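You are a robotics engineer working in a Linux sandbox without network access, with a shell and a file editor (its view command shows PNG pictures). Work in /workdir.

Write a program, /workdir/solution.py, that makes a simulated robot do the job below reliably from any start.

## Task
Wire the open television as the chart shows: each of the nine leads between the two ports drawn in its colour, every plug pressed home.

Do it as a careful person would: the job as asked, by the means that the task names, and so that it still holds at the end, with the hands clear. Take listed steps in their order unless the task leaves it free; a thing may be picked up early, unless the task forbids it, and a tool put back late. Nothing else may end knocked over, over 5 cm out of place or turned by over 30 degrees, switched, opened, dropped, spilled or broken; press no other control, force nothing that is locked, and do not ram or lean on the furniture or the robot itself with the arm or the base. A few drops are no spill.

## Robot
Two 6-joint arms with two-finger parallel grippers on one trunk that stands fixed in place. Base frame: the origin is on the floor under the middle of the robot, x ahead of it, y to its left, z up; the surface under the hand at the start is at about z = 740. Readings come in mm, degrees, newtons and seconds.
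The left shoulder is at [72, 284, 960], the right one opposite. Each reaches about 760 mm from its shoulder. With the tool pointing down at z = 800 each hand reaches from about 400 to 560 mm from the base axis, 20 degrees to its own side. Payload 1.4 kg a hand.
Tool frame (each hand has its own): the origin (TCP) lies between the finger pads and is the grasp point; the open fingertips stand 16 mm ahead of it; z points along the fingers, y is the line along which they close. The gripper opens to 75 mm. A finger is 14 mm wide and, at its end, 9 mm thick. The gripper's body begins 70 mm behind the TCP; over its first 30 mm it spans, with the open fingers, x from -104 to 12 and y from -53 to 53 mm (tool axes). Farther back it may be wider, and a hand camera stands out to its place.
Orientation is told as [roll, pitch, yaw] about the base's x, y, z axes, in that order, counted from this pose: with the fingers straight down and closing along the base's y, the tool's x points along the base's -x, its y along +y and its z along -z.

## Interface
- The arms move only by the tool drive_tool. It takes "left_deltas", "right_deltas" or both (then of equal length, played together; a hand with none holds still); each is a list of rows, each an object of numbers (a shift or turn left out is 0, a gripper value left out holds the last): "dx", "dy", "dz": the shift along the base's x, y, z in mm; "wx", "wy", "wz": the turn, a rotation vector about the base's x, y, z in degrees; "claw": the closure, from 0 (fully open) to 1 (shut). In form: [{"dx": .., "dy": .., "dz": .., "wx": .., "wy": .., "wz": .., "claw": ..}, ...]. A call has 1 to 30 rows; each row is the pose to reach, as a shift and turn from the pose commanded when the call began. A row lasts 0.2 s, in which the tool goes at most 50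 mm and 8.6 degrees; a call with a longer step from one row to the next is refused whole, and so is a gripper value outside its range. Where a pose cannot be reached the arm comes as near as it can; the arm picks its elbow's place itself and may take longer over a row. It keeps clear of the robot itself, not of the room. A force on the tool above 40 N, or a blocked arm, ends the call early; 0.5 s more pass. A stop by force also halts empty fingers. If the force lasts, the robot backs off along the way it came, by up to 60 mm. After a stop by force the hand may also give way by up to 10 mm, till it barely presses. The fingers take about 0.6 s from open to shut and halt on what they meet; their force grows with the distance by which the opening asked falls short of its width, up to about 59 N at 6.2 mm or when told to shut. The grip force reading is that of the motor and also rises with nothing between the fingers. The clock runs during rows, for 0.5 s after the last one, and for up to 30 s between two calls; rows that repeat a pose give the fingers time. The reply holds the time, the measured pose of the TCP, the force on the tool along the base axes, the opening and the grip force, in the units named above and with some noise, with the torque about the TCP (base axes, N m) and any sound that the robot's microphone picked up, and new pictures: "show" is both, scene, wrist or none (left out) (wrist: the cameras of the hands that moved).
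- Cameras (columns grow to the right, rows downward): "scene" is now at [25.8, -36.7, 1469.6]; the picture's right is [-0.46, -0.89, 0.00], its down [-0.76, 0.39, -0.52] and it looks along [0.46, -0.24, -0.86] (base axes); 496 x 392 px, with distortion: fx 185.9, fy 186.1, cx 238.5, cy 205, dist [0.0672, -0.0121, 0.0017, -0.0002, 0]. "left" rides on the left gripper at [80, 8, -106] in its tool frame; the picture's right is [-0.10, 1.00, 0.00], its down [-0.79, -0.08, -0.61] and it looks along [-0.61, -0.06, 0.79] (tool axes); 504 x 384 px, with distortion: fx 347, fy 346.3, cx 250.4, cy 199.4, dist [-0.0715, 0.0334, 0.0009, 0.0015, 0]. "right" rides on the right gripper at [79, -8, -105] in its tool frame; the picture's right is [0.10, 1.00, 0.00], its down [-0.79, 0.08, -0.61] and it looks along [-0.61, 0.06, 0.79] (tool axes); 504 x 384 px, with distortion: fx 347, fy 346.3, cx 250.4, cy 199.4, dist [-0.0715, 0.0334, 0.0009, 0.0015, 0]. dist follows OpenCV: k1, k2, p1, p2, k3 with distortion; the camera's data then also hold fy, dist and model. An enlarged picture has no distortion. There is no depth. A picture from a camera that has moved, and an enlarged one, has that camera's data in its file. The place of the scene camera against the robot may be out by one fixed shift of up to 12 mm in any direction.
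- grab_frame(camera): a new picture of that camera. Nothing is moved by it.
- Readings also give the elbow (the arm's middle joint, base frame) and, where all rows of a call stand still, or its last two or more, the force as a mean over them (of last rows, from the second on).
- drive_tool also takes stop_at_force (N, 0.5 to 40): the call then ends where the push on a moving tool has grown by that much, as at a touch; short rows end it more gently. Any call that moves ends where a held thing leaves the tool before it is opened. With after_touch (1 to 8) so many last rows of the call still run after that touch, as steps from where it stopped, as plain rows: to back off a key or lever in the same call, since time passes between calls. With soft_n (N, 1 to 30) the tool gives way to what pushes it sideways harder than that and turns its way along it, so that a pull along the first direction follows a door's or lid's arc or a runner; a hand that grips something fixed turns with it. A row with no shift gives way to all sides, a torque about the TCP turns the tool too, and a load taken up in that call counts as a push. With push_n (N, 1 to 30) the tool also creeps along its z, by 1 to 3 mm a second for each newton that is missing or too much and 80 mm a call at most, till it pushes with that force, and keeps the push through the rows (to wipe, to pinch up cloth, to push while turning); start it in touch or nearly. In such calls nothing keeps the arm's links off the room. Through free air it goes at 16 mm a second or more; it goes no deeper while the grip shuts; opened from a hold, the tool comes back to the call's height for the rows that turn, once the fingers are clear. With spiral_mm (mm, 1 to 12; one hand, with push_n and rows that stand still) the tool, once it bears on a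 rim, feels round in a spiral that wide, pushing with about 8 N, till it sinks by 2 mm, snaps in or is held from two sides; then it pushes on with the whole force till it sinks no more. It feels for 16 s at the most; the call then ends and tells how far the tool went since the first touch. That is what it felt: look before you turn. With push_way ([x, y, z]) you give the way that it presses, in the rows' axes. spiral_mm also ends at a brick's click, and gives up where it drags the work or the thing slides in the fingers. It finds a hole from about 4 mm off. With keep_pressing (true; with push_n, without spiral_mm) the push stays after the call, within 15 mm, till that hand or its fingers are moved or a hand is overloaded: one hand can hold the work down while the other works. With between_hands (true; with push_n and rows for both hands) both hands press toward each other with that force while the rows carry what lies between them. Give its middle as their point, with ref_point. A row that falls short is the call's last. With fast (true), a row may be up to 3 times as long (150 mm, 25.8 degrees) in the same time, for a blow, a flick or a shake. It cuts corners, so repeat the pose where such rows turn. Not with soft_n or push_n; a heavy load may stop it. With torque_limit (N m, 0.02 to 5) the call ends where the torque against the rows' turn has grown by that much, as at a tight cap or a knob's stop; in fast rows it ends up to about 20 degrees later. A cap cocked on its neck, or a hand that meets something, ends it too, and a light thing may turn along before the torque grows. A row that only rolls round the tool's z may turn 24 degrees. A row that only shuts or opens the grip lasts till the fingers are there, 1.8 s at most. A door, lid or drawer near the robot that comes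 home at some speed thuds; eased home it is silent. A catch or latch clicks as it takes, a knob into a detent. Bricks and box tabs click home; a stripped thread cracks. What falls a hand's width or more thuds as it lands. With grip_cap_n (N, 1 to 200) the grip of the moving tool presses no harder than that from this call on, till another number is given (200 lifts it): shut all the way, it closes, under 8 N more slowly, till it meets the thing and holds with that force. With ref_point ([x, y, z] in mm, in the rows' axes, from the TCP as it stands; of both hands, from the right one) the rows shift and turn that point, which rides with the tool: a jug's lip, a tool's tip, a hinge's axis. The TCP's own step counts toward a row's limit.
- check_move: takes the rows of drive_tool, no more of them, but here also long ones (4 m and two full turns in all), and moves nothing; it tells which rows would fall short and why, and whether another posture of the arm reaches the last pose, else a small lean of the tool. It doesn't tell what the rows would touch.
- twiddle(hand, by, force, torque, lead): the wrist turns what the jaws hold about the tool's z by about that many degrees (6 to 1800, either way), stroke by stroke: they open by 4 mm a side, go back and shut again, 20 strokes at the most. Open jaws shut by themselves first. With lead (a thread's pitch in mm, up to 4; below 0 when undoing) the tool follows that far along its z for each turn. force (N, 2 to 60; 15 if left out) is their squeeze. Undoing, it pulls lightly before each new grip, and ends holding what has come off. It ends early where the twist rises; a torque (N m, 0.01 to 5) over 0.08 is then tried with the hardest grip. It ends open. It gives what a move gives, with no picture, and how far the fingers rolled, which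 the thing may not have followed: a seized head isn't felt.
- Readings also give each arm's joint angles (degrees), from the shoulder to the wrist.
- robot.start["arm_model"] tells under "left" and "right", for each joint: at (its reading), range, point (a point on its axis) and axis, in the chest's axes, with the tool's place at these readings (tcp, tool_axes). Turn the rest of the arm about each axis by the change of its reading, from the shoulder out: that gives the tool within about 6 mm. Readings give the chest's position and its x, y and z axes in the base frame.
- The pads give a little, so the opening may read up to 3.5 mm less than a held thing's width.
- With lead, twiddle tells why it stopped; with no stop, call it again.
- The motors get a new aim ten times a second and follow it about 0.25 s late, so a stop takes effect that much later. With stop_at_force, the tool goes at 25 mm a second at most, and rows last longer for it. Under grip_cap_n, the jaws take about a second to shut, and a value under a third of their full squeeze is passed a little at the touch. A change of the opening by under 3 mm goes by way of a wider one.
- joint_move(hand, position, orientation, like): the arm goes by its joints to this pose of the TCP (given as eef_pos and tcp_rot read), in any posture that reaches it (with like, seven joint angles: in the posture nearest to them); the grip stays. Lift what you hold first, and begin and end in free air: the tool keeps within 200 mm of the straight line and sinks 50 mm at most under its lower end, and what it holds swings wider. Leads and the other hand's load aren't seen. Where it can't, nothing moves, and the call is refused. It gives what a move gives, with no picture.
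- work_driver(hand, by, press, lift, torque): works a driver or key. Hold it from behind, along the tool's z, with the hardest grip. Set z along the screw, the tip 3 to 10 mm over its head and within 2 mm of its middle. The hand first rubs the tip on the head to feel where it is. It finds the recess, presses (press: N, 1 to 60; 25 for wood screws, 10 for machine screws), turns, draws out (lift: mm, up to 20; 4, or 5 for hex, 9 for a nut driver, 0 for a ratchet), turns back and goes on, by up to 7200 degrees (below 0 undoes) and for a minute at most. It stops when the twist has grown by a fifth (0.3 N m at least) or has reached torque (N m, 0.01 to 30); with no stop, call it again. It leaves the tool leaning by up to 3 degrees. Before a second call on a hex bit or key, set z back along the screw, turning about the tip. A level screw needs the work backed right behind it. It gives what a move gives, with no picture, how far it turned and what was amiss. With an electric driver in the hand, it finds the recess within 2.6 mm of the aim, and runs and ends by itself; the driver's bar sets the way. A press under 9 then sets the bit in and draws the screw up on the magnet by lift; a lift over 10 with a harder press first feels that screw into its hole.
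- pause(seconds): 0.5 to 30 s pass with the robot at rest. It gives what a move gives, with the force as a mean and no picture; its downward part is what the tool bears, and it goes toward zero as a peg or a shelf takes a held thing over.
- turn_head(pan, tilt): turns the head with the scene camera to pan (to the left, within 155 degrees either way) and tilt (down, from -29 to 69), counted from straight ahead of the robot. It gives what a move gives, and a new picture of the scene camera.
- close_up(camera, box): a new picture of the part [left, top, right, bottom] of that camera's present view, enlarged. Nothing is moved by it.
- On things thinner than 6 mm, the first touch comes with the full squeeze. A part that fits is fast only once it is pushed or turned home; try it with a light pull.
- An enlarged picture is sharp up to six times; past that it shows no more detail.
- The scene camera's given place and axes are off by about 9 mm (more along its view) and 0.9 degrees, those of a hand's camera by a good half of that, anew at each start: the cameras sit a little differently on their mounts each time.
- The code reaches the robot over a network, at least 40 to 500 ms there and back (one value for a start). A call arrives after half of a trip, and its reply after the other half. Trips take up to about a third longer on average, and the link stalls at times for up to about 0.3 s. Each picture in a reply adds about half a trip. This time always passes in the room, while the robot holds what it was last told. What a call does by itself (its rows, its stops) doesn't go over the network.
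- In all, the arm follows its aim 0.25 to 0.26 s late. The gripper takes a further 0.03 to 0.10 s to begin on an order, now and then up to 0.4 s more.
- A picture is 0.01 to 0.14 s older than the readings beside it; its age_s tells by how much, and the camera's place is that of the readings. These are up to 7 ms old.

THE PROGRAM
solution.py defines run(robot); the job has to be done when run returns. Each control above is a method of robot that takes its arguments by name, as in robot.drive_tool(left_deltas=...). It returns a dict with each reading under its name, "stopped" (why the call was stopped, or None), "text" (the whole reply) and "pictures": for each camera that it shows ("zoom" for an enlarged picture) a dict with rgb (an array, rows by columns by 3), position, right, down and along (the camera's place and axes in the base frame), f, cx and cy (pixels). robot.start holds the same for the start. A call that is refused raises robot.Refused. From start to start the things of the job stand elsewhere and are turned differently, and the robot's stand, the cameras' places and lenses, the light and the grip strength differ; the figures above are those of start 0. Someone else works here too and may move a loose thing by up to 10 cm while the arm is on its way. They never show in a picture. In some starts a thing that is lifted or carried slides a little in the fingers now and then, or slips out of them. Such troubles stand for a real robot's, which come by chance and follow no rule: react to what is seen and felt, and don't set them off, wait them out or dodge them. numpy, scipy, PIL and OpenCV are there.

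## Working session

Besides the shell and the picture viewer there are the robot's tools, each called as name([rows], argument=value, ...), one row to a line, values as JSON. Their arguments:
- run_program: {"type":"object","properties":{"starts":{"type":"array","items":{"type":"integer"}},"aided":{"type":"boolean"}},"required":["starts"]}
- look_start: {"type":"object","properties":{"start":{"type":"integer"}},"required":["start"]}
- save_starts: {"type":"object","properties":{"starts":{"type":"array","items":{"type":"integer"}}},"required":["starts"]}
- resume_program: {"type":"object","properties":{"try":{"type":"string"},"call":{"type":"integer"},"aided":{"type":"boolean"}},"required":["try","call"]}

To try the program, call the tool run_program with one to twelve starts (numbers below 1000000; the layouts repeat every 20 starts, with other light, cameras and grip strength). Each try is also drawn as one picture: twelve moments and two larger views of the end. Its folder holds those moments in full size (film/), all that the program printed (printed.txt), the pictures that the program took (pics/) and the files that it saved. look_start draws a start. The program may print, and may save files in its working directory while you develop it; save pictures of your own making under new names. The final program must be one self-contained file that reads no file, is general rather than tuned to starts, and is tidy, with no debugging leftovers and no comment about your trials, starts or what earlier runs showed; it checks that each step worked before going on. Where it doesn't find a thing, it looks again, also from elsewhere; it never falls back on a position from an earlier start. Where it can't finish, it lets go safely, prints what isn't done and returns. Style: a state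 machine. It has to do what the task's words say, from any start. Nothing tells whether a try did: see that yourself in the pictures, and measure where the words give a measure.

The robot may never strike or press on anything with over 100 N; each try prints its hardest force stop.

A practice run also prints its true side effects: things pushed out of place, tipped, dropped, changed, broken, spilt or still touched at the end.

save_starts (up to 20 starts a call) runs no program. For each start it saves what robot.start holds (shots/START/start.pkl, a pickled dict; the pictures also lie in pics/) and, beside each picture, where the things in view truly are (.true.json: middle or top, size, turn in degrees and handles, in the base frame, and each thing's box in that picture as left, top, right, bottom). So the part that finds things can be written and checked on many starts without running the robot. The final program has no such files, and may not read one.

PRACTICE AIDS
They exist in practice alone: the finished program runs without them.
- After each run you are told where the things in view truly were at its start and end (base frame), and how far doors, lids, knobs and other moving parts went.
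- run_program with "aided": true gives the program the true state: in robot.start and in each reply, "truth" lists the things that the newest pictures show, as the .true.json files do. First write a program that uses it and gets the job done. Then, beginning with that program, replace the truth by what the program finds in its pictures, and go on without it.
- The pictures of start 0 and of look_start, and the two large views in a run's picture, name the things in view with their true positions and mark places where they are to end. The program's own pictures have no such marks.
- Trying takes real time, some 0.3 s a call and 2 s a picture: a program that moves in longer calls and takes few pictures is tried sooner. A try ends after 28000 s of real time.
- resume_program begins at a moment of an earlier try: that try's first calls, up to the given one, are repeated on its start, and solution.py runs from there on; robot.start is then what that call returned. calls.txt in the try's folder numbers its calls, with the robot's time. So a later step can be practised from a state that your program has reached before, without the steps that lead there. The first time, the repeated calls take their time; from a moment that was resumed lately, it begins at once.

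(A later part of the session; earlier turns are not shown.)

```bash
cd /workdir/dev; cat p7_job.py
```

```text
# ---------------------------------------------------------------- the job

VIEWS = [(0, 60), (-20, 52), (20, 52)]  # the head's pan and tilt
TRAY = np.array([(-130, -600, TRAY_Z), (340, -90, TRAY_Z)])  # corners between which the tray may stand
ON_SET = np.array([(-90, -280, TRAY_Z), (300, 240, TRAY_Z)])
BENCH = np.array([(-160, -680, TRAY_Z), (400, 340, TRAY_Z)])
TRAY_PULL = 46.0
PASSING = plug_pose([380, -60, 1120], -60, -55) @ pose(R=rz(30))  # in the base frame, where a loose lead changes hands
SHADE_BIAS = 1.5  # so much farther a plug seems in the other hand's shade
PATIENCE = 3  # so many setbacks with one lead, and the others come first
GIVE_UP = 8


class Job:
    """The state machine. Each state is a method that gives the next one; a setback leads to `recover`."""

    def __init__(self, robot):
        self.rig = Rig(robot)
        self.left, self.right = self.rig.left, self.rig.right
        self.leads, self.lead = [], None
        self.setbacks, self.failed = 0, None  # of the states that concern no single lead
        self.pops = 0  # so many of the pops heard are known to be of a certain plug
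        self.tray, self.drawn, self.lay = TRAY, 0.0, {}
        self.chart = self.on_tray = self.plugs = self.way_up = None

    def run(self):
        state = self.survey
        while state is not None:
            log("STATE", state.__name__, self.lead and self.lead.colour, self.rig.reply["clock"])
            try:
                if state != self.recover and any(arm.held is not None and not arm.holds() for arm in (self.left, self.right)):
                    raise Setback("a plug slipped out of the fingers")
                state = state()
            except Setback as setback:
                log("SETBACK", state.__name__, setback)
                dbg_over(self.rig)
                state = self.after(state, setback)
        self.report()

    def after(self, state, setback):
        """Counts a setback, and gives the state to go on with."""
        owner = self.lead or self
        owner.setbacks += 1
        if state != self.recover:
            self.failed = state
        if owner.setbacks > GIVE_UP + 2:
            print(f"Stopping: {setback}.")
            return None
        return self.recover

    def report(self):
        for lead in self.leads:
            if len(lead.seated) < 2:
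                print(f"Not done: the {lead.colour} lead has {len(lead.seated)} of its 2 plugs in.")
        if not self.leads:
            print("Not done: no lead is wired.")
        elif all(len(lead.seated) == 2 for lead in self.leads):
            print("All leads are wired.")

    # ------------------------------------------------------------ looking

    def views(self, first=0):
        """Parks the arms, turns the head to one view after another, and yields at each from which the set is found."""
        self.right.park()
        self.left.park()
        for pan, tilt in np.roll(VIEWS, -first, 0).tolist():
            self.rig.turn_head(pan, tilt)
            T, share = find_set(self.rig.camera)
            log("set", pan, show(T), share)
            if share > 0.4:
                self.rig.base = inv(T)
                yield

    def seek(self, leads, corners):
        """Yields for each of these leads that lies between two corners both ends' scores and poses."""
        pic = self.rig.look(lattice(*zip(*corners)))
        pic.hide(self.chart)
        self.rig.hide_arms(pic)
        if corners[1, 1] < 0:
            pic.hide(SET_CORNERS)
        bench = map_bench(pic, *corners)
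        for lead in leads:
            score, ends = find_lead(pic, bench, lead)
            log("found", lead.colour, round(score, 2), [np.r_[own, plug[:3, 3], heading(plug[:3, 2])] for own, plug in ends])
            if score > 1.15:
                yield lead, ends

    def far_plugs(self):
        """The places of the far plugs of the coloured leads that lie on the tray, each with its x axis along the lead."""
        for _ in self.views():
            for corners in (self.tray, TRAY):
                places = {}
                for lead, ends in self.seek([lead for lead in self.leads if lead.colour != "white"], corners):
                    near, far = sorted((apply(plug, BODY) for _, plug in ends), key=lambda body: body[0])
                    places[lead] = pose([*far[:2], TRAY_Z], rz(heading(far - near)))
                if len(places) > len(self.leads) / 2:
                    return places
        raise Setback("the leads aren't to be seen")

    def aim_right_hand(self):
        """Corrects the right hand's readings by a look at the set."""
        arm = self.right
        arm.move(arm.eased(pose([100, -150, 200], DOWN)), arm.eased(pose([80, -70, 150], DOWN)), opening=70)
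        if not arm.sight_set():
            arm.move(arm.eased(pose([110, -10, 190], DOWN)))
            arm.sight_set()

    # ------------------------------------------------------------ before and after the wiring

    def survey(self):
        """Finds the set and reads the chart."""
        if not self.setbacks:
            self.left.move(pose([300, 250, 1000], DOWN))
        for _ in self.views():
            chart = find_chart(self.rig.look())
            self.chart = apply(chart, SET_CORNERS * 1.2)
            pairs = read_chart(self.rig.look(self.chart), chart)
            if pairs:
                self.leads = [Lead(colour, sockets) for colour, sockets in pairs.items()]
                self.leads.sort(key=lambda lead: -mouth(lead.sockets[0]) @ [0.7, 1, 0])
                dbg_choose(self)
                return self.draw_tray
        raise Setback("the set or its chart isn't to be seen")

    def draw_tray(self):
        """Draws the tray nearer, so that the hand that takes the leads keeps clear of what stands behind it."""
        arm, plugs = self.right, self.far_plugs()
        self.lay = self.lay or plugs
        ends = np.array([plug[:3, 3] for plug in plugs.values()])
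        self.tray = np.array([ends.min(0) - [300, 60, 0], np.minimum(ends.max(0) + [50, 60, 0], TRAY[1])])
        self.drawn = np.median([(inv(plugs[lead]) @ self.lay[lead])[0, 3] for lead in plugs if lead in self.lay])
        log("drawn", self.drawn)
        dbg_tray(self)
        if self.drawn > TRAY_PULL - 10 or self.setbacks > PATIENCE:
            return self.choose
        self.setbacks += self.on_tray is not None
        middle = ends.mean(0)
        lead = min(plugs, key=lambda lead: norm(plugs[lead][:3, 3] - middle))
        pitch = min(norm((plugs[other] - plugs[lead])[:3, 3]) for other in plugs if other is not lead)
        place = plugs[lead] @ pose([-55, 0, 0])
        self.aim_right_hand()
        arm.move(*[arm.eased(place @ pose(height * UP, DOWN)) for height in (150, 75)])
        aside = cable_offset(arm, lead, place) + np.sign(apply(inv(place), middle)[1]) * pitch / 2
        drag(arm, place @ pose([0, aside, 0]), self.drawn - TRAY_PULL)
        self.on_tray = place @ pose([self.drawn - TRAY_PULL, aside, 0])
        return self.draw_tray

    def return_tray(self):
        """Slides the tray back."""
        arm = self.right
        if self.drawn > 20 and self.on_tray is not None and all(len(lead.seated) == 2 or dbg_skip(lead) for lead in self.leads):
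            self.aim_right_hand()
            arm.move(arm.eased(self.on_tray @ pose(150 * UP, DOWN)))
            distance, self.drawn = self.drawn - 8, 0.0
            drag(arm, self.on_tray, distance)
        arm.park()
        dbg_over(self.rig)

    # ------------------------------------------------------------ one lead

    def choose(self):
        """Checks which plugs stand in their ports, and takes on the next lead."""
        for _ in self.views():
            pic = self.rig.look(SET_CORNERS)
            pic.T = inv(locate_set(pic, np.eye(4), 0, leeway((5, 5, 4), (1, 1, 2)))[0]) @ pic.T
            dbg_stands(self, pic)
            seen = [(stands_in(pic, lead, socket), lead, socket) for lead in self.leads for socket in lead.seated]
            for rank, (share, lead, socket) in enumerate(sorted(seen, key=lambda item: item[0])):
                if share < (0.85 if rank < self.rig.sounds["pop"] - self.pops else 0.2):
                    log("SETBACK", "out", lead.colour, socket, share)
                    lead.seated.remove(socket)
            self.pops = self.rig.sounds["pop"]
            break
        waiting = [lead for lead in self.leads if len(lead.seated) < 2 and lead.setbacks < GIVE_UP]
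        self.lead = min(waiting, key=lambda lead: lead.setbacks // PATIENCE, default=None)
        if self.lead is None:
            return self.return_tray
        return self.unplug if self.lead.seated else self.find

    def find(self):
        """Finds the lead, and the plug of it that the right hand reaches best."""
        arm = self.right
        for _ in self.views(self.lead.setbacks):
            for corners in (self.tray, TRAY, ON_SET, BENCH):
                for _, ends in self.seek([self.lead], corners):
                    ends.sort(key=lambda end: (end[0] < 0.6, -arm.room(tongue_grasp(arm, end[1]))))
                    if ends[0][0] >= 0.6 and arm.room(tongue_grasp(arm, ends[0][1])) > -5:
                        self.plugs = [plug for _, plug in ends]
                        return self.pick
        raise Setback("it isn't to be seen")

    def pick(self):
        """The right hand takes one plug by its tongue and lifts the lead."""
        arm, (plug, other) = self.right, self.plugs
        self.aim_right_hand()
        chord = apply(plug, BODY) - apply(other, BODY)
        if norm(chord) > CABLE + 5:
            plug = plug_pose(apply(plug, BODY), heading(chord), -90) @ pose(-BODY)
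        plug = pick_up(arm, self.lead, plug)
        self.way_up = [arm.tool(), *way_up(arm, plug, apply(plug, BODY) - chord + BODY[2] * unit(chord))]
        arm.move(*self.way_up[1:], pace=25)
        return self.stand

    def stand(self):
        stand_plug(self.right, self.lead)
        dbg_truth(self.rig, self.lead, "standing")
        return self.take

    def come_over(self, goal):
        """Brings the open left hand from high above to 55 mm behind a pose, and corrects it by looks at the set."""
        arm = self.left
        aside = [30, np.clip(60 - goal[1, 3], 0, 110), 130]
        arm.move(arm.eased(pose([40, 200, 200], DOWN)), arm.eased(pose(aside) @ goal), opening=50)
        seen = arm.sight_set()
        arm.move(arm.eased(lifted(backed(goal, 55), 50)), arm.eased(backed(goal, 55)), pace=25)
        if not arm.sight_set(near=seen) and not seen:
            raise Setback("the left hand doesn't see the set")

    def take(self):
        """The left hand takes the standing plug by its body."""
        left, lead, spot = self.left, self.lead, spot_for(self.lead)
        angle, fit = best_angle(left, lead.free, LIKED_ANGLE), partial(fit_standing, self.right)
        plug = plug_pose(spot + [0, 6, 0], -90, min(angle - LEAST_LEAN, -10))
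        log("angle", angle)
        self.come_over(plug @ inv(held_at(angle)))
        take_body(left, lead, right_plug(left, self.right, lead, plug, angle, fit), angle, APPROACH[1:], fit)
        return self.carry

    def carry(self):
        """Both hands draw back from under the wired leads, and carry this one over them to its first port."""
        left, right, lead = self.left, self.right, self.lead
        views = [view_held(left)]
        for way in ([0, 0, 15], [-20, -60, 10]):
            self.rig.move({arm: [arm.eased(pose(way) @ arm.tool())] for arm in (left, right)}, 15)
        check_hold(left, lead, [*views, view_held(left)])
        self.rig.move(ways_to(left, right, lead.free), 20)
        return self.insert

    def insert(self):
        """The left hand presses its plug home and lets go."""
        arm, lead, socket = self.left, self.lead, self.lead.free
        views = [view_held(arm)]
        for height in (17, 10):
            arm.settle(arm.eased(at_port(arm, socket, height)), 2, 1)
            arm.sight_set(near=height < 15)
        check_hold(arm, lead, [*views, view_held(arm)])
        plug_in(arm, lead, socket)
        lead.seated.append(socket)
        log("SEATED", lead.colour, socket)
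        let_go(arm)
        return self.hand_over if self.right.holds() else self.choose

    def hand_over(self):
        """The left hand takes hold of the plug that the right hand has kept."""
        left, right, lead = self.left, self.right, self.lead
        hold = held_at(best_angle(left, lead.free, LIKED_ANGLE + 3))
        measure_held(right, lead, [view_held(right)], 2, span(24, 8), 1.0)
        plug = meeting(left, right, mouth(lead.seated[0]), (hold, right.held), lead.setbacks)
        left.move(left.eased(lifted(backed(plug @ inv(hold), 100), 20)), opening=60)
        right.move(plug @ inv(right.held), pace=15)
        right.settle(plug @ inv(right.held), 3, 1)
        right.sight_set()
        measure_held(right, lead, [view_held(right)], 2, span(16, 8), 1.0)
        take_body(left, lead, right.plug(), angle_of(hold), APPROACH, fit_fixed)
        left.held = left.held @ pose(-SHADE_BIAS * sight_line(left))
        return self.carry_on

    def carry_on(self):
        """The right hand lets go, and the left one carries the plug to the lead's second port."""
        left, right = self.left, self.right
        right.grip(40)
        right.held = None
        right.move(backed(right.tool(), 30), right.eased(lifted(backed(right.tool(), 90), 30)), pace=15)
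        right.park()
        end = at_port(left, self.lead.free, 25)
        left.move(*[left.eased(T) for T in (blend(left.tool(), lifted(end, 45), 0.5), lifted(end, 45), end)], pace=20)
        return self.insert

    # ------------------------------------------------------------ after a setback

    def recover(self):
        """Draws back each hand that holds nothing, and goes on from what is still held."""
        left, right, lead = self.left, self.right, self.lead
        for arm in (left, right):
            if not arm.holds():
                arm.held = None
                if not arm.parked():
                    withdraw(arm, *((120, 25, 17) if arm.tool()[2, 3] < 150 else (0, 70, 50)))
                arm.aim = arm.read()
        if lead is None:
            return self.failed
        if lead.setbacks >= GIVE_UP or len(lead.seated) == 2:
            return self.give_up
        if left.holds() and right.holds() != bool(lead.seated) and self.failed in (self.carry, self.carry_on):
            return self.failed
        return self.resume if right.holds() else self.give if left.holds() else self.choose

    def resume(self):
        """Goes on with the lead in the right hand alone."""
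        left, right = self.left, self.right
        if left.holds():
            withdraw(left, 100)
        if self.lead.seated:
            return self.hand_over
        if self.failed == self.take and self.lead.setbacks == 1:
            return self.take
        left.park()
        right.move(right.eased(lifted(right.tool(), max(290 - right.tool()[2, 3], 0))), pace=20)
        return self.stand

    def unplug(self):
        dbg_over(self.rig)
        self.lead.setbacks = 99
        return self.choose

    def give(self):
        """Passes the left hand's plug to the right hand."""
        left, right, lead = self.left, self.right, self.lead
        left.move(left.eased(lifted(left.tool(), (70 if lead.seated else 240) - left.plug()[2, 3])), pace=10)
        check_hold(left, lead, [view_held(left)])
        if lead.seated:
            plug = meeting(left, right, mouth(lead.seated[0]), (left.held, BY_TONGUE), lead.setbacks)
        else:
            plug = self.rig.base @ PASSING
        left.settle(plug @ inv(left.held), 2, 1)
        right.move(right.eased(pose([100, -260, 220], DOWN)), right.eased(backed(plug @ inv(BY_TONGUE), 90)), opening=60)
        if lead.seated:
            right.sight_set()
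        dbg_hang(left, right, lead, "give")
        take_tongue(right, lead, left.plug())
        withdraw(left, 30, 90, 30)
        return self.resume

    def give_up(self):
        """Lays the lead down, where it lay if it can, and lets go of it."""
        left, right, lead = self.left, self.right, self.lead
        if left.holds():
            withdraw(left, 120)
        if right.holds():
            if not lead.seated and self.way_up:
                right.move(right.eased(lifted(right.tool(), 290 - right.tool()[2, 3])), *self.way_up[::-1], pace=20)
            withdraw(right, 120)
        return self.choose


def run(robot):
    Job(robot).run()
```

```bash
cd /workdir/dev; cat p6_work.py
```

```text
# ---------------------------------------------------------------- handling plugs
# The right hand holds a plug by its tongue, across the fingers; the left holds it by its body, along them.

PAD = np.array([0.0, 0.0, 12.5])  # where between the fingers a plug is held
GRIP_POINT = np.array([0.0, 0.0, -18.0])  # where on a plug the left hand holds it
BY_TONGUE = pose([1, 0, 7], ry(-97))
REAR = np.array([0.0, 0.0, -PLUG_LENGTH])
TIP_CORNERS = lattice([-7.3, 7.3], [0], [FINGERTIP])
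SPOTS = np.array([(70, -72, CHASSIS[4]), (70, -28, BOARD_Z)])  # where a plug is stood on its tip, with a stop close behind it
LIFT = [(205, 60), (175, 120), (120, 185), (70, 235), (60, 275)]  # distance and height of the cable's held end
ARCH = [(53, 197, 15), (75, 182, 15), (112, 150, 18), (138, 95, 30)]  # the same, and the cable's rise there
HANGING = 180.0  # so far below a held plug the lead's other plug hangs
TAUT = (155, 60)  # the same, while its other end is plugged in
APPROACH = [(50, 24, 15), (22, 5, 10), (8, 3, 0), (0, 3, 0)]  # at what distance a plug is looked for, how wide and how deep
AIMS = [(0, 0), (0, 0), (1.3, 0), (-1.3, 0), (0, 0.9), (0, -0.9)]  # how far beside a slot's middle each try aims
ON_RIM = -0.9  # the height at which a tip reads that is lightly pressed on a socket's rim
PRESS = 14.0
LIKED_ANGLE = 18
LEAST_LEAN = 17  # so far the left hand should lean away from the right one when it takes a standing plug
CARRY_HEIGHT = 90.0
FAR_SIDE = 310.0  # the hands keep on this side of the chart
DRAG_SAG = 14.0  # so far below the tray the fingers aim to slide it


def held_at(angle, grip=PAD):
    """A plug's pose in the left hand. At an angle of 0 it points along the fingers; above 0, toward the camera's side."""
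    return pose(grip, ry(angle)) @ pose(-GRIP_POINT)


def angle_of(held):
    return np.degrees(np.arctan2(held[0, 2], held[2, 2]))


def upright(held, socket, height, lean=0):
    """The tool's pose that holds the plug straight down, but for a lean, with its tip so high over a socket."""
    return pose(mouth(socket) + height * UP, ry(lean) @ DOWN) @ inv(held)


def tilt_of(plug):
    """By how much a standing plug is turned about the set's x axis."""
    return np.degrees(np.arctan2(plug[1, 2], -plug[2, 2]))


def round_plug(plug, reach):
    return apply(plug, lattice([0], [-reach - 13, reach + 13], [-PLUG_LENGTH - reach, reach]))


def ray_to(pic, plug):
    """The direction in which the picture's camera sees a plug, in the plug's axes."""
    return unit(BODY - apply(inv(plug), pic.eye))


def land(arm, goal, point, tolerance):
    """Lowers the tool to a pose, anew if the joints' friction has led a point of it aside by more than the tolerance."""
    for again in (True, True, False):
        arm.shake_to(goal, 4)
        miss = (apply(arm.tool(), point) - apply(goal, point)) * [1, 1, 0]
        log("   land", apply(arm.tool(), point) - apply(goal, point))
        if not again or (abs(miss[:2]) < tolerance).all():
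            return
        arm.aim = pose(0.4 * miss @ arm.rig.base[:3, :3]) @ arm.aim
        arm.move(lifted(goal, 4))


def tongue_grasp(arm, plug):
    """The tool's pose for taking a lying plug by its tongue, with the fingertips on the floor."""
    def leant(lean):
        T = plug_pose(apply(plug, [0, 0, 0.3]), heading(plug[:3, 2]), lean) @ pose(-PAD)
        return lifted(T, plug[2, 3] - PLUG_THICKNESS / 2 - apply(T, TIP_CORNERS)[:, 2].min())

    return max(map(leant, range(0, -30, -5)), key=lambda T: min(arm.room(T), arm.room(lifted(T, 50)), 2))


def pick_up(arm, lead, plug):
    """Takes a lying plug by its tongue. Gives the pose in which it lay."""
    grasp = tongue_grasp(arm, plug)
    arm.move(arm.eased(lifted(grasp, 130)), lifted(grasp, 55), opening=60)
    for reach, levels, swing, height in ((36, (-8, 0, 8), 18, 18), (6, (0,), 6, 9), (3, (0,), 6, None)):
        pic = arm.look(round_plug(plug, reach))
        shifts = lattice(span(reach, 1.5), span(reach, 1.5), levels)
        plug, share = fit_plug([pic], lead, turned(plug, BODY, rolls=span(swing, 6)), shifts, leeway((10, 10, 10), (3, 3, 3)))
        dbg_keep(arm, pic, "lying", lead, plug, share)
        if share < 0.4:
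            raise Setback("its plug isn't where it was seen")
        plug = plug_pose(plug[:3, 3], heading(plug[:3, 2]), -90)
        grasp = tongue_grasp(arm, plug)
        if height:
            arm.settle(lifted(grasp, height), 1.2, 2, opening=lead.width + 5)
    land(arm, lifted(grasp, -2), PAD, 1.0)
    if abs(arm.grip(0) - (lead.width - 4.2)) > 1.5:
        raise Setback("the fingers missed its tongue")
    held = inv(arm.tool()) @ plug
    log("picked", held[:3, 3], angle_of(held))
    arm.held = pose([held[0, 3], 0, 12.0], ry(angle_of(held)))
    return plug


def trailing(arm, other, yaw, distance, height, rise=0, swing=0):
    """The tool's pose that holds its plug this far and high from a point, with the cable rising toward that point."""
    return plug_pose(other + rz(yaw) @ [distance, 0, height], yaw + swing, rise - 90) @ pose(-REAR) @ inv(arm.held)


def way_up(arm, plug, other):
    """The tool's poses that lift a lead by a plug without dragging it, till its plug at the other point hangs free."""
    length = apply(plug, REAR) - other
    way = [trailing(arm, other, heading(length), min(distance, norm(length)), height) for distance, height in LIFT]
    return [arm.eased(T) for T in (lifted(arm.tool(), 20), *way)]


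def spot_for(lead):
    """Where a lead's plug is stood: a white one doesn't show well on the bare chassis."""
    return SPOTS[int(lead.colour == "white")]


def over_spot(arm, spot, distance, height, rise):
    return max((trailing(arm, spot, yaw, distance, height, rise) for yaw in range(-90, -40, 5)), key=lambda T: min(arm.room(T), 2))


def wait_still(arm):
    """Waits till a hanging lead has stopped swinging. Gives a picture of it."""
    pic = arm.look()
    for _ in range(25):
        arm.rig.call("pause", seconds=0.5)
        before, pic = pic, arm.look()
        moved = (abs(pic.rgb.astype(int) - before.rgb).max(-1) > 40).sum()
        log("   moved", moved)
        if moved < 120:
            break
    return pic


def hanging_offset(arm, lead, spot):
    """How far along x from a spot the hanging plug comes to rest, or 0 if it doesn't show."""
    pic, xs = wait_still(arm), span(54, CELL)
    if lead.colour == "white":
        for socket in range(len(SOCKETS)):
            pic.hide(mouth(socket) + lattice([-8, 8], [-11, 11], [BOARD_Z, 0]))
    grid = level_grid(pose([*spot[:2], arm.plug()[2, 3] - HANGING]), xs, span(36, CELL))
    like = cv2.blur(Map(pic, grid).like(lead.colour, 1), (7, 7))
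    best = like > like.max() - 0.05
    dbg_map(arm, pic, lead, grid, like)
    return np.median(xs[best.nonzero()[0]]) if like.max() > 0.6 else 0.0


def stand_plug(arm, lead):
    """Lowers the hanging plug onto its spot and bends the cable aside in an arch, so that it stands on its tip."""
    spot, aside = spot_for(lead), np.array([8.0, 0, 0])
    arm.move(arm.eased(over_spot(arm, spot + aside, 53, 260, 28)), pace=20)
    wait_still(arm)
    arm.sight_set()
    measure_held(arm, lead, [view_held(arm)], 2, span(40, 8), 1.0)
    arm.settle(over_spot(arm, spot + aside, 53, 235, 28), 2, 1, 10)
    aside[0] -= np.clip(hanging_offset(arm, lead, spot), -30, 30)
    log("   aside", aside[0])
    arm.settle(over_spot(arm, spot + aside, 53, 220, 15), 2, 2, 5)
    wait_still(arm)
    arm.move(*[over_spot(arm, spot + share * aside, *step) for share, step in zip((1, 1, 0.8, 0.6), ARCH)], pace=10)


def fit_standing(holder, pic, lead, plug, reach, depth):
    """Fits a plug that stands on its tip, within a reach of the pose given. Its depth follows from the floor.

    The camera tells its tilt only roughly, so that is kept near the one that goes with the span of the cable's arch.
    """
    def on_floor(T):
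        ray = T[:3, 3] - pic.eye
        return pose(ray * (spot_for(lead)[2] + 0.3 - T[2, 3]) / ray[2]) @ T

    def arched(T, play):
        due = 0.46 * norm((apply(holder.plug(), REAR) - apply(T, BODY))[:2]) - 76
        excess = tilt_of(T) - np.clip(tilt_of(T), due - play, due + play)
        return on_floor(nudge(np.array([0, 0, 0, -excess, 0, 0]), apply(T, BODY)) @ T)

    if reach > 10:
        guesses, tilt = turned(arched(plug, 0), np.zeros(3), span(10, 10), span(10, 10), span(30, 15)), 4
    else:
        guesses, tilt = turned(plug, np.zeros(3), twists=span(12, 12)), 0
    spread = leeway((6, 6, 6), (4, max(tilt, 1.5), 6), ray_to(pic, plug), 1.0)
    found, share = fit_plug([pic], lead, guesses, level_shifts(reach), spread, (4, tilt, 6))
    return arched(on_floor(found), 7), share


def level_shifts(reach):
    return lattice(span(reach, reach / 13), span(reach, reach / 13), [0])


def fit_fixed(pic, lead, plug, reach, depth):
    """Fits a plug that is held turned in a known way, within a reach and a depth of the pose given.

    A fit far to the side has to be clearly better than the best one nearby.
    """
    ray = ray_to(pic, plug)
    guesses = [plug @ pose(distance * ray) for distance in span(depth, 5)]
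    spread = leeway((6, 6, 6), (0.5, 0.5, 0.5), ray, 3 if depth else 1, 4)
    fits = [fit_plug([pic], lead, guesses, level_shifts(r) @ pic.T[:3, :3].T, spread, shaded=True) for r in sorted({min(reach, 10), reach})]
    return fits[-1] if fits[-1][1] > fits[0][1] + 0.1 else fits[0]


def close_in(arm, lead, plug, hold, stages, fit):
    """Goes through stages of the approach that ends with a plug at the pose `hold` in the tool. Gives its pose as seen.

    One near look that doesn't agree with those before is passed over.
    """
    doubted = False
    for distance, reach, depth in stages:
        goal = backed(plug @ inv(hold), distance)
        if arm.room(goal) < -5:
            raise Setback("its plug is out of reach")
        arm.settle(goal, 1.5 if distance else 1.0, 2, 20 if distance else 5, opening=lead.width + 22)
        pic = arm.look(round_plug(plug, reach))
        found, share = fit(pic, lead, plug, reach, depth)
        dbg_keep(arm, pic, "close", lead, found, share, plug)
        if share > 0.4 if reach > 10 else share > 0.35 and norm(apply(found, BODY) - apply(plug, BODY)) < 2 * reach + depth:
            plug = found
        elif reach > 10 or doubted:
            raise Setback("its plug isn't where it should be")
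        else:
            doubted = True
    return plug


def right_plug(left, right, lead, plug, angle, fit):
    """Looks at the standing plug and rights it by its cable, till the left hand can take it at an angle. Gives its pose."""
    place, most = plug[:3, 3], angle - LEAST_LEAN
    for again in (True, True, False):
        plug = close_in(left, lead, plug, held_at(angle), APPROACH[:1], fit)
        wrong = tilt_of(plug) - np.clip(tilt_of(plug), min(most, -20), most)
        log("   wrong", wrong)
        if abs(wrong) > (45 if again else 20) or abs(plug[0, 2]) > 0.35 or abs(plug[0, 3] - place[0]) > 22:
            raise Setback("its plug doesn't stand upright")
        if not again or abs(wrong) < 10:
            return plug
        pull = np.clip(-wrong / 0.85, -25, 25)
        right.move(pose(pull * unit((right.plug() - plug)[:3, 3] * [1, 1, 0])) @ right.tool(), pace=8)
        plug = nudge(np.array([0, 0, 0, 0.85 * pull, 0, 0]), plug[:3, 3]) @ plug


def take_body(arm, lead, plug, angle, stages, fit):
    plug = close_in(arm, lead, plug, held_at(angle), stages, fit)
    held = inv(arm.tool()) @ plug
    if abs(arm.grip(0) - (lead.width - 1.4)) > 1.2:
        raise Setback("the fingers missed its plug")
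    arm.held = held_at(angle_of(held), apply(held, GRIP_POINT) * [1, 0, 1])


def take_tongue(arm, lead, plug):
    """Takes a plug from the other hand. Where the camera has misjudged its distance, the fingers shut on its body or on air."""
    plug = close_in(arm, lead, plug, BY_TONGUE, [(60, 36, 15), *APPROACH[1:]], fit_fixed)
    for _ in range(4):
        held = inv(arm.tool()) @ plug
        excess = arm.grip(0) - (lead.width - 4.2)
        log("   tongue", excess)
        if abs(excess) < 1.2:
            arm.held = centred(held)
            return
        arm.grip(lead.width + 22)
        plug = arm.tool() @ pose((4.5 if excess > 0 else -6) * unit((held - arm.mount)[:3, 3])) @ inv(arm.tool()) @ plug
        arm.settle(plug @ inv(BY_TONGUE), 1.0, 2, 5)
    raise Setback("the fingers missed its tongue")


def centred(held):
    """A held plug's pose without what the fingers don't allow: a shift along their y, and turns about their x and z."""
    return pose(held[:3, 3] * [1, 0, 1], ry(angle_of(held)))


def view_held(arm):
    """An enlarged picture of the held plug, in the tool frame."""
    pic = arm.look(round_plug(arm.plug(), 8))
    pic.T = arm.mount
    return pic


def measure_held(arm, lead, pics, slide, angles, depth, play=3.0, least=0.35):
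    """Fits the held plug to pictures in the tool frame; it may have slid and turned by so much. Gives how well it fits."""
    ray, guess = ray_to(pics[0], arm.held), centred(arm.held)
    across = guess[:3, :3] @ unit(np.cross(ray, [0, 1, 0]))
    shifts = np.array([a * across + [0, b, 0] for a in span(slide, 0.25) for b in span(1.0, 0.5)])
    guesses, spread = turned(guess, apply(inv(guess), PAD), tilts=angles), leeway((2, 0.6, 2), (0.7, play, 0.7), ray, depth)
    held, share = fit_plug(pics, lead, guesses, shifts, spread, shaded=arm.name == "left")
    dbg_keep(arm, pics[-1], "held", lead, held, share, arm.held)
    if share > least:
        arm.held = held
    return share


def check_hold(arm, lead, pics, enough=0.55):
    """Measures the held plug anew: near where it was and, unless that fits well enough, farther off if it fits clearly better."""
    share = measure_held(arm, lead, pics, 3, span(4, 4), 0.7)
    if share < enough:
        measure_held(arm, lead, pics, 7, span(35, 5), 1.0, least=max(share + 0.1, 0.5))


def sight_line(arm):
    """The direction in which the hand's camera sees the held plug's tip, in the plug's axes."""
    return -unit(apply(inv(arm.held), arm.mount[:3, 3]))


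def sight_mouth(arm, lead, socket):
    """Corrects the readings and the held plug's pose by an enlarged picture of the plug over its slot."""
    pic = arm.look(np.vstack([mouth(socket) + lattice([-7, 7], [-13, 13], [0]), round_plug(arm.plug(), 3)]))
    in_hand = copy.deepcopy(pic)
    in_hand.T = arm.mount
    measure_held(arm, lead, [in_hand], 2.5, [0], 0.0, 0.3)
    for part in plug_parts(lead.width):
        pic.hide(apply(arm.plug(), part), 5)
    edges, ray = slot_edges(SOCKETS[[socket]], 0.5), unit(mouth(socket) - pic.eye)
    shifts = lattice(span(5, 0.25), span(5, 0.25), [0]) @ pic.T[:3, :3].T
    shifts -= np.outer(shifts @ ray, ray)
    start = pose(shifts[score_shifts(pic, np.eye(4), edges, shifts, 6, 1.0).argmax()])
    T, share = fit_edges([pic], edges, start, leeway((3, 3, 3), (0, 0, 0), ray), (8, 5, 4), mouth(socket), floor=0.1)
    dbg_keep(arm, pic, "slot", lead, T, share, arm.plug(), socket)
    if share > 0.45:
        arm.correct(inv(T))
    return share > 0.45


def room_at(arm, held, socket, lean=0):
    """How well an arm that holds a plug like this can work at a socket."""
    seated = upright(held, socket, -TONGUE, lean)
    return min(map(arm.room, [upright(held, socket, 18, lean), seated, arm.pressing(seated, held[:3, 3], PRESS)]))


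def best_lean(arm, socket):
    """The least lean of the held plug that lets the arm work at a socket."""
    if room_at(arm, arm.held, socket) >= 0:
        return 0
    return max(range(-12, 13), key=lambda lean: min(room_at(arm, arm.held, socket, lean), 0) - abs(lean) / 5)


def at_port(arm, socket, height):
    return upright(arm.held, socket, height, best_lean(arm, socket))


def best_angle(arm, socket, liked):
    """The angle to hold a plug at for a socket, with some play to both sides."""
    def worth(angle):
        return min(3, *(room_at(arm, held_at(angle + play), socket) for play in (-5, 5))) - abs(angle - liked) / 15

    return max(range(-15, 46, 3), key=worth)


def press(arm, forces, resting):
    """Presses the held plug straight down from the pose in which it rests."""
    arm.move(*[arm.pressing(lifted(resting, -min(force / 2, TONGUE)), arm.held[:3, 3], force) for force in forces])
    log("   press", forces[-1], arm.plug()[2, 3], arm.rig.sounds["snap"])


def hover(arm, lead, socket, lean):
    """Holds the plug as low over its slot as leaves that in view, and corrects the readings there."""
    ray = sight_line(arm) @ ry(lean)
    height = np.clip(4.5 * ray[2] / abs(ray[0]), 4.5, 11)
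    arm.settle(upright(arm.held, socket, height, lean), 0.8, 2)
    if not sight_mouth(arm, lead, socket):
        arm.settle(upright(arm.held, socket, height + 5, lean), 2, 1)
        arm.sight_set(near=True)
        sight_mouth(arm, lead, socket)
        arm.settle(upright(arm.held, socket, height, lean), 0.8, 2)


def plug_in(arm, lead, socket):
    """Brings the held plug from over a socket home into it, which a snap tells.

    The camera judges the plug's distance only roughly. Where a light touch finds its tip at the wrong height,
    the plug is farther or nearer than it seemed, and so beside the slot.
    """
    sounds, misses = arm.rig.sounds, 0
    for tries in range(len(AIMS) + 3):
        snaps, lean = sounds["snap"], best_lean(arm, socket)
        log("   lean", lean, room_at(arm, arm.held, socket, lean))
        if misses == len(AIMS) or room_at(arm, arm.held, socket, lean) < -4 or angle_of(arm.held) < -24:
            break
        hover(arm, lead, socket, lean)
        land(arm, pose([*AIMS[misses], 0]) @ upright(arm.held, socket, -0.8, lean), arm.held[:3, 3], (0.9, 0.6))
        resting = arm.corrected(arm.aim)
        press(arm, [1, 2, 3, 3], resting)
        touched = arm.plug()[2, 3]
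        if -3.6 < touched < 0.3:
            press(arm, [5, 7, 9, 11, PRESS, PRESS, PRESS], resting)
            if sounds["snap"] == snaps and arm.plug()[2, 3] < touched - 3.5:
                press(arm, [17, 20, 20, 20], resting)
            if sounds["snap"] == snaps:
                press(arm, [8, 3, 2], resting)
        if sounds["snap"] > snaps:
            return
        log("   MISS touched", touched, "now", arm.plug()[:3, 3] - mouth(socket))
        dbg_look(arm, "miss", lead, socket)
        ray, risen = sight_line(arm), lifted(arm.tool(), 11)
        arm.held = arm.held @ pose(np.clip((touched - ON_RIM) / ray[2], -9, 6) * ray)
        misses += abs(touched - ON_RIM) < 1.2
        arm.move(risen, pace=10)
        check_hold(arm, lead, [view_held(arm)], 0.8 if tries else 0.55)
    raise Setback("its plug didn't go in")


def withdraw(arm, rise, distance=25, opening=17):
    """Opens the fingers by so much, draws them back where there is room for it, and lifts them."""
    arm.held = None
    arm.grip(min(arm.get("grip_width") + opening, OPENING))
    clear = max(backed(arm.tool(), distance), lifted(arm.tool(), 25), key=lambda T: min(arm.room(T), -2))
    try:
        arm.move(clear, arm.eased(lifted(clear, rise)), pace=20)
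    except Setback:
        arm.aim = arm.read()
        arm.follow([lifted(arm.aim, height) for height in (10, 20)])


def let_go(arm):
    """Takes the load off a seated plug and lets go of it."""
    arm.held = None
    arm.wiggle([blend(arm.corrected(arm.aim), lifted(arm.tool(), -1), k) for k in (0.4, 0.7, 1, 1, 1)])
    withdraw(arm, 100)


def beside(left, right, T, bearing):
    """The right tool's pose that keeps the cable taut from the left one's plug at the pose T.

    bearing: the heading from that plug, the cable's rise at the right hand, and its swing to the side.
    """
    return trailing(right, apply(T @ left.held, REAR) * [1, 1, 0], bearing[0], *TAUT, *bearing[1:])


def best_bearing(left, right, T, liked):
    """The bearing near the liked one at which the right hand has room beside the left one at the pose T."""
    choices = lattice(range(-115, -30, 15), range(0, 41, 10), range(-30, 31, 15))
    costs, best = abs(choices - liked) @ [0.03, 0.06, 0.04], (-np.inf, None)
    for cost, bearing in sorted(zip(costs, choices), key=lambda item: item[0]):
        if 4 - cost < best[0]:
            break
        tool = beside(left, right, T, bearing)
        room = min(4, right.room(tool), (apart(left.as_read(T), right.as_read(tool)) - 45) / 3, (FAR_SIDE - apply(tool, PALM)[:, 0].max()) / 5)
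        if room - cost > best[0]:
            best = room - cost, bearing
    log("bearing", best[1], best[0])
    return best[1]


def ways_to(left, right, socket):
    """Both tools' poses that carry a lead over the others, till the left hand's plug is over a socket."""
    start = lifted(left.tool(), CARRY_HEIGHT - left.plug()[2, 3])
    way = [left.eased(blend(start, at_port(left, socket, CARRY_HEIGHT), k)) for k in np.linspace(0, 1, 4)]
    first = np.array([heading(right.plug()[:3, 2]), 20, 0])
    last = best_bearing(left, right, at_port(left, socket, 0), np.array([-70, 20, 0]))
    bearings = [best_bearing(left, right, T, liked) for T, liked in zip(way, np.linspace(first, last, 4))] + [last]
    way.append(left.eased(at_port(left, socket, 25)))
    return {left: way, right: [beside(left, right, T, bearing) for T, bearing in zip(way, bearings)]}


def meeting(left, right, anchor, holds, attempt):
    """The pose at which the hands pass a plug, within a cable's reach of a point; another one at each attempt.

    holds: the plug's pose in the left and in the right hand.
    """
    liked = np.array([-60 + 15 * (0, -1, 1)[attempt % 3], -25, 0, 0, 100 + 20 * (attempt % 2), 95])
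    choices = lattice(range(-90, 0, 15), range(-55, -10, 10), range(-30, 31, 15), range(-45, 46, 15), [100, 120, 140], [95, 120])
    choices = choices[norm(choices[:, 4:]) < 172]
    costs, best = abs(choices - liked) @ [0.025, 0.05, 0.1, 0.06, 0.03, 0.03], (-np.inf, None)
    for cost, (yaw, tilt, roll, twist, distance, height) in sorted(zip(costs, choices), key=lambda item: item[0]):
        if 7 - cost < best[0]:
            break
        plug = pose(anchor + rz(yaw) @ [distance, 0, height], rz(yaw) @ rx(roll) @ ry(tilt) @ rz(twist) @ DOWN)
        tools = [plug @ inv(hold) for hold in holds]
        room = min(7, right.room(tools[1]), (min(map(lowest, tools)) - 5) / 3)
        if room - cost > best[0]:
            room = min(room, left.room(tools[0]), left.room(backed(tools[0], 50)), right.room(backed(tools[1], 50)) + 3)
            if room - cost > best[0]:
                best = room - cost, plug
                dbg_note((yaw, tilt, roll, twist, distance, height, room))
    log("meeting", dbg_note())
    return best[1]


def cable_offset(arm, lead, place):
    """How far to the left of a place, and along its x axis, the hand's camera sees a lead's cable lie."""
    across = span(60, 1)
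    profile = Map(arm.look(), level_grid(place, span(30, 1), across)).like(lead.colour).mean(0)
    log("cable", across[profile.argmax()], profile.max())
    if profile.max() < 0.25:
        raise Setback("the hand doesn't see the leads on the tray")
    return across[profile.argmax()]


def drag(arm, place, distance):
    """Sets the shut fingers down on the tray at a place and slides it along that place's x axis."""
    arm.settle(place @ pose((FINGERTIP + 15) * UP, DOWN), 2, 1, opening=0)
    for _ in range(6):
        sag = (arm.read() - arm.aim)[2, 3]
        if abs(sag - DRAG_SAG) < 1.5:
            break
        arm.shake_to(lifted(arm.corrected(arm.aim), sag - DRAG_SAG - (8 if sag < 2.5 else 0)), 5)
    way = np.sign(distance) * place[:3, 0]
    goal = arm.tool()[:3, 3] + (abs(distance) + 4) * way
    for step in range(10):
        missing = (goal - arm.tool()[:3, 3]) @ way
        log("   drag", missing, (arm.read() - arm.aim)[:3, 3], arm.get("force"))
        if missing < 2 or norm((arm.read() - arm.aim)[:3, 3]) > 80:
            break
        arm.move(pose((np.clip(missing, 7, 20) if step else 35) * way) @ arm.corrected(arm.aim), pace=5)
    arm.move(pose(arm.tool()[:3, 3] - DRAG_SAG * UP, place[:3, :3] @ DOWN), pace=8)
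    arm.move(lifted(arm.tool(), 15), arm.eased(lifted(arm.tool(), 130)), pace=20)
```

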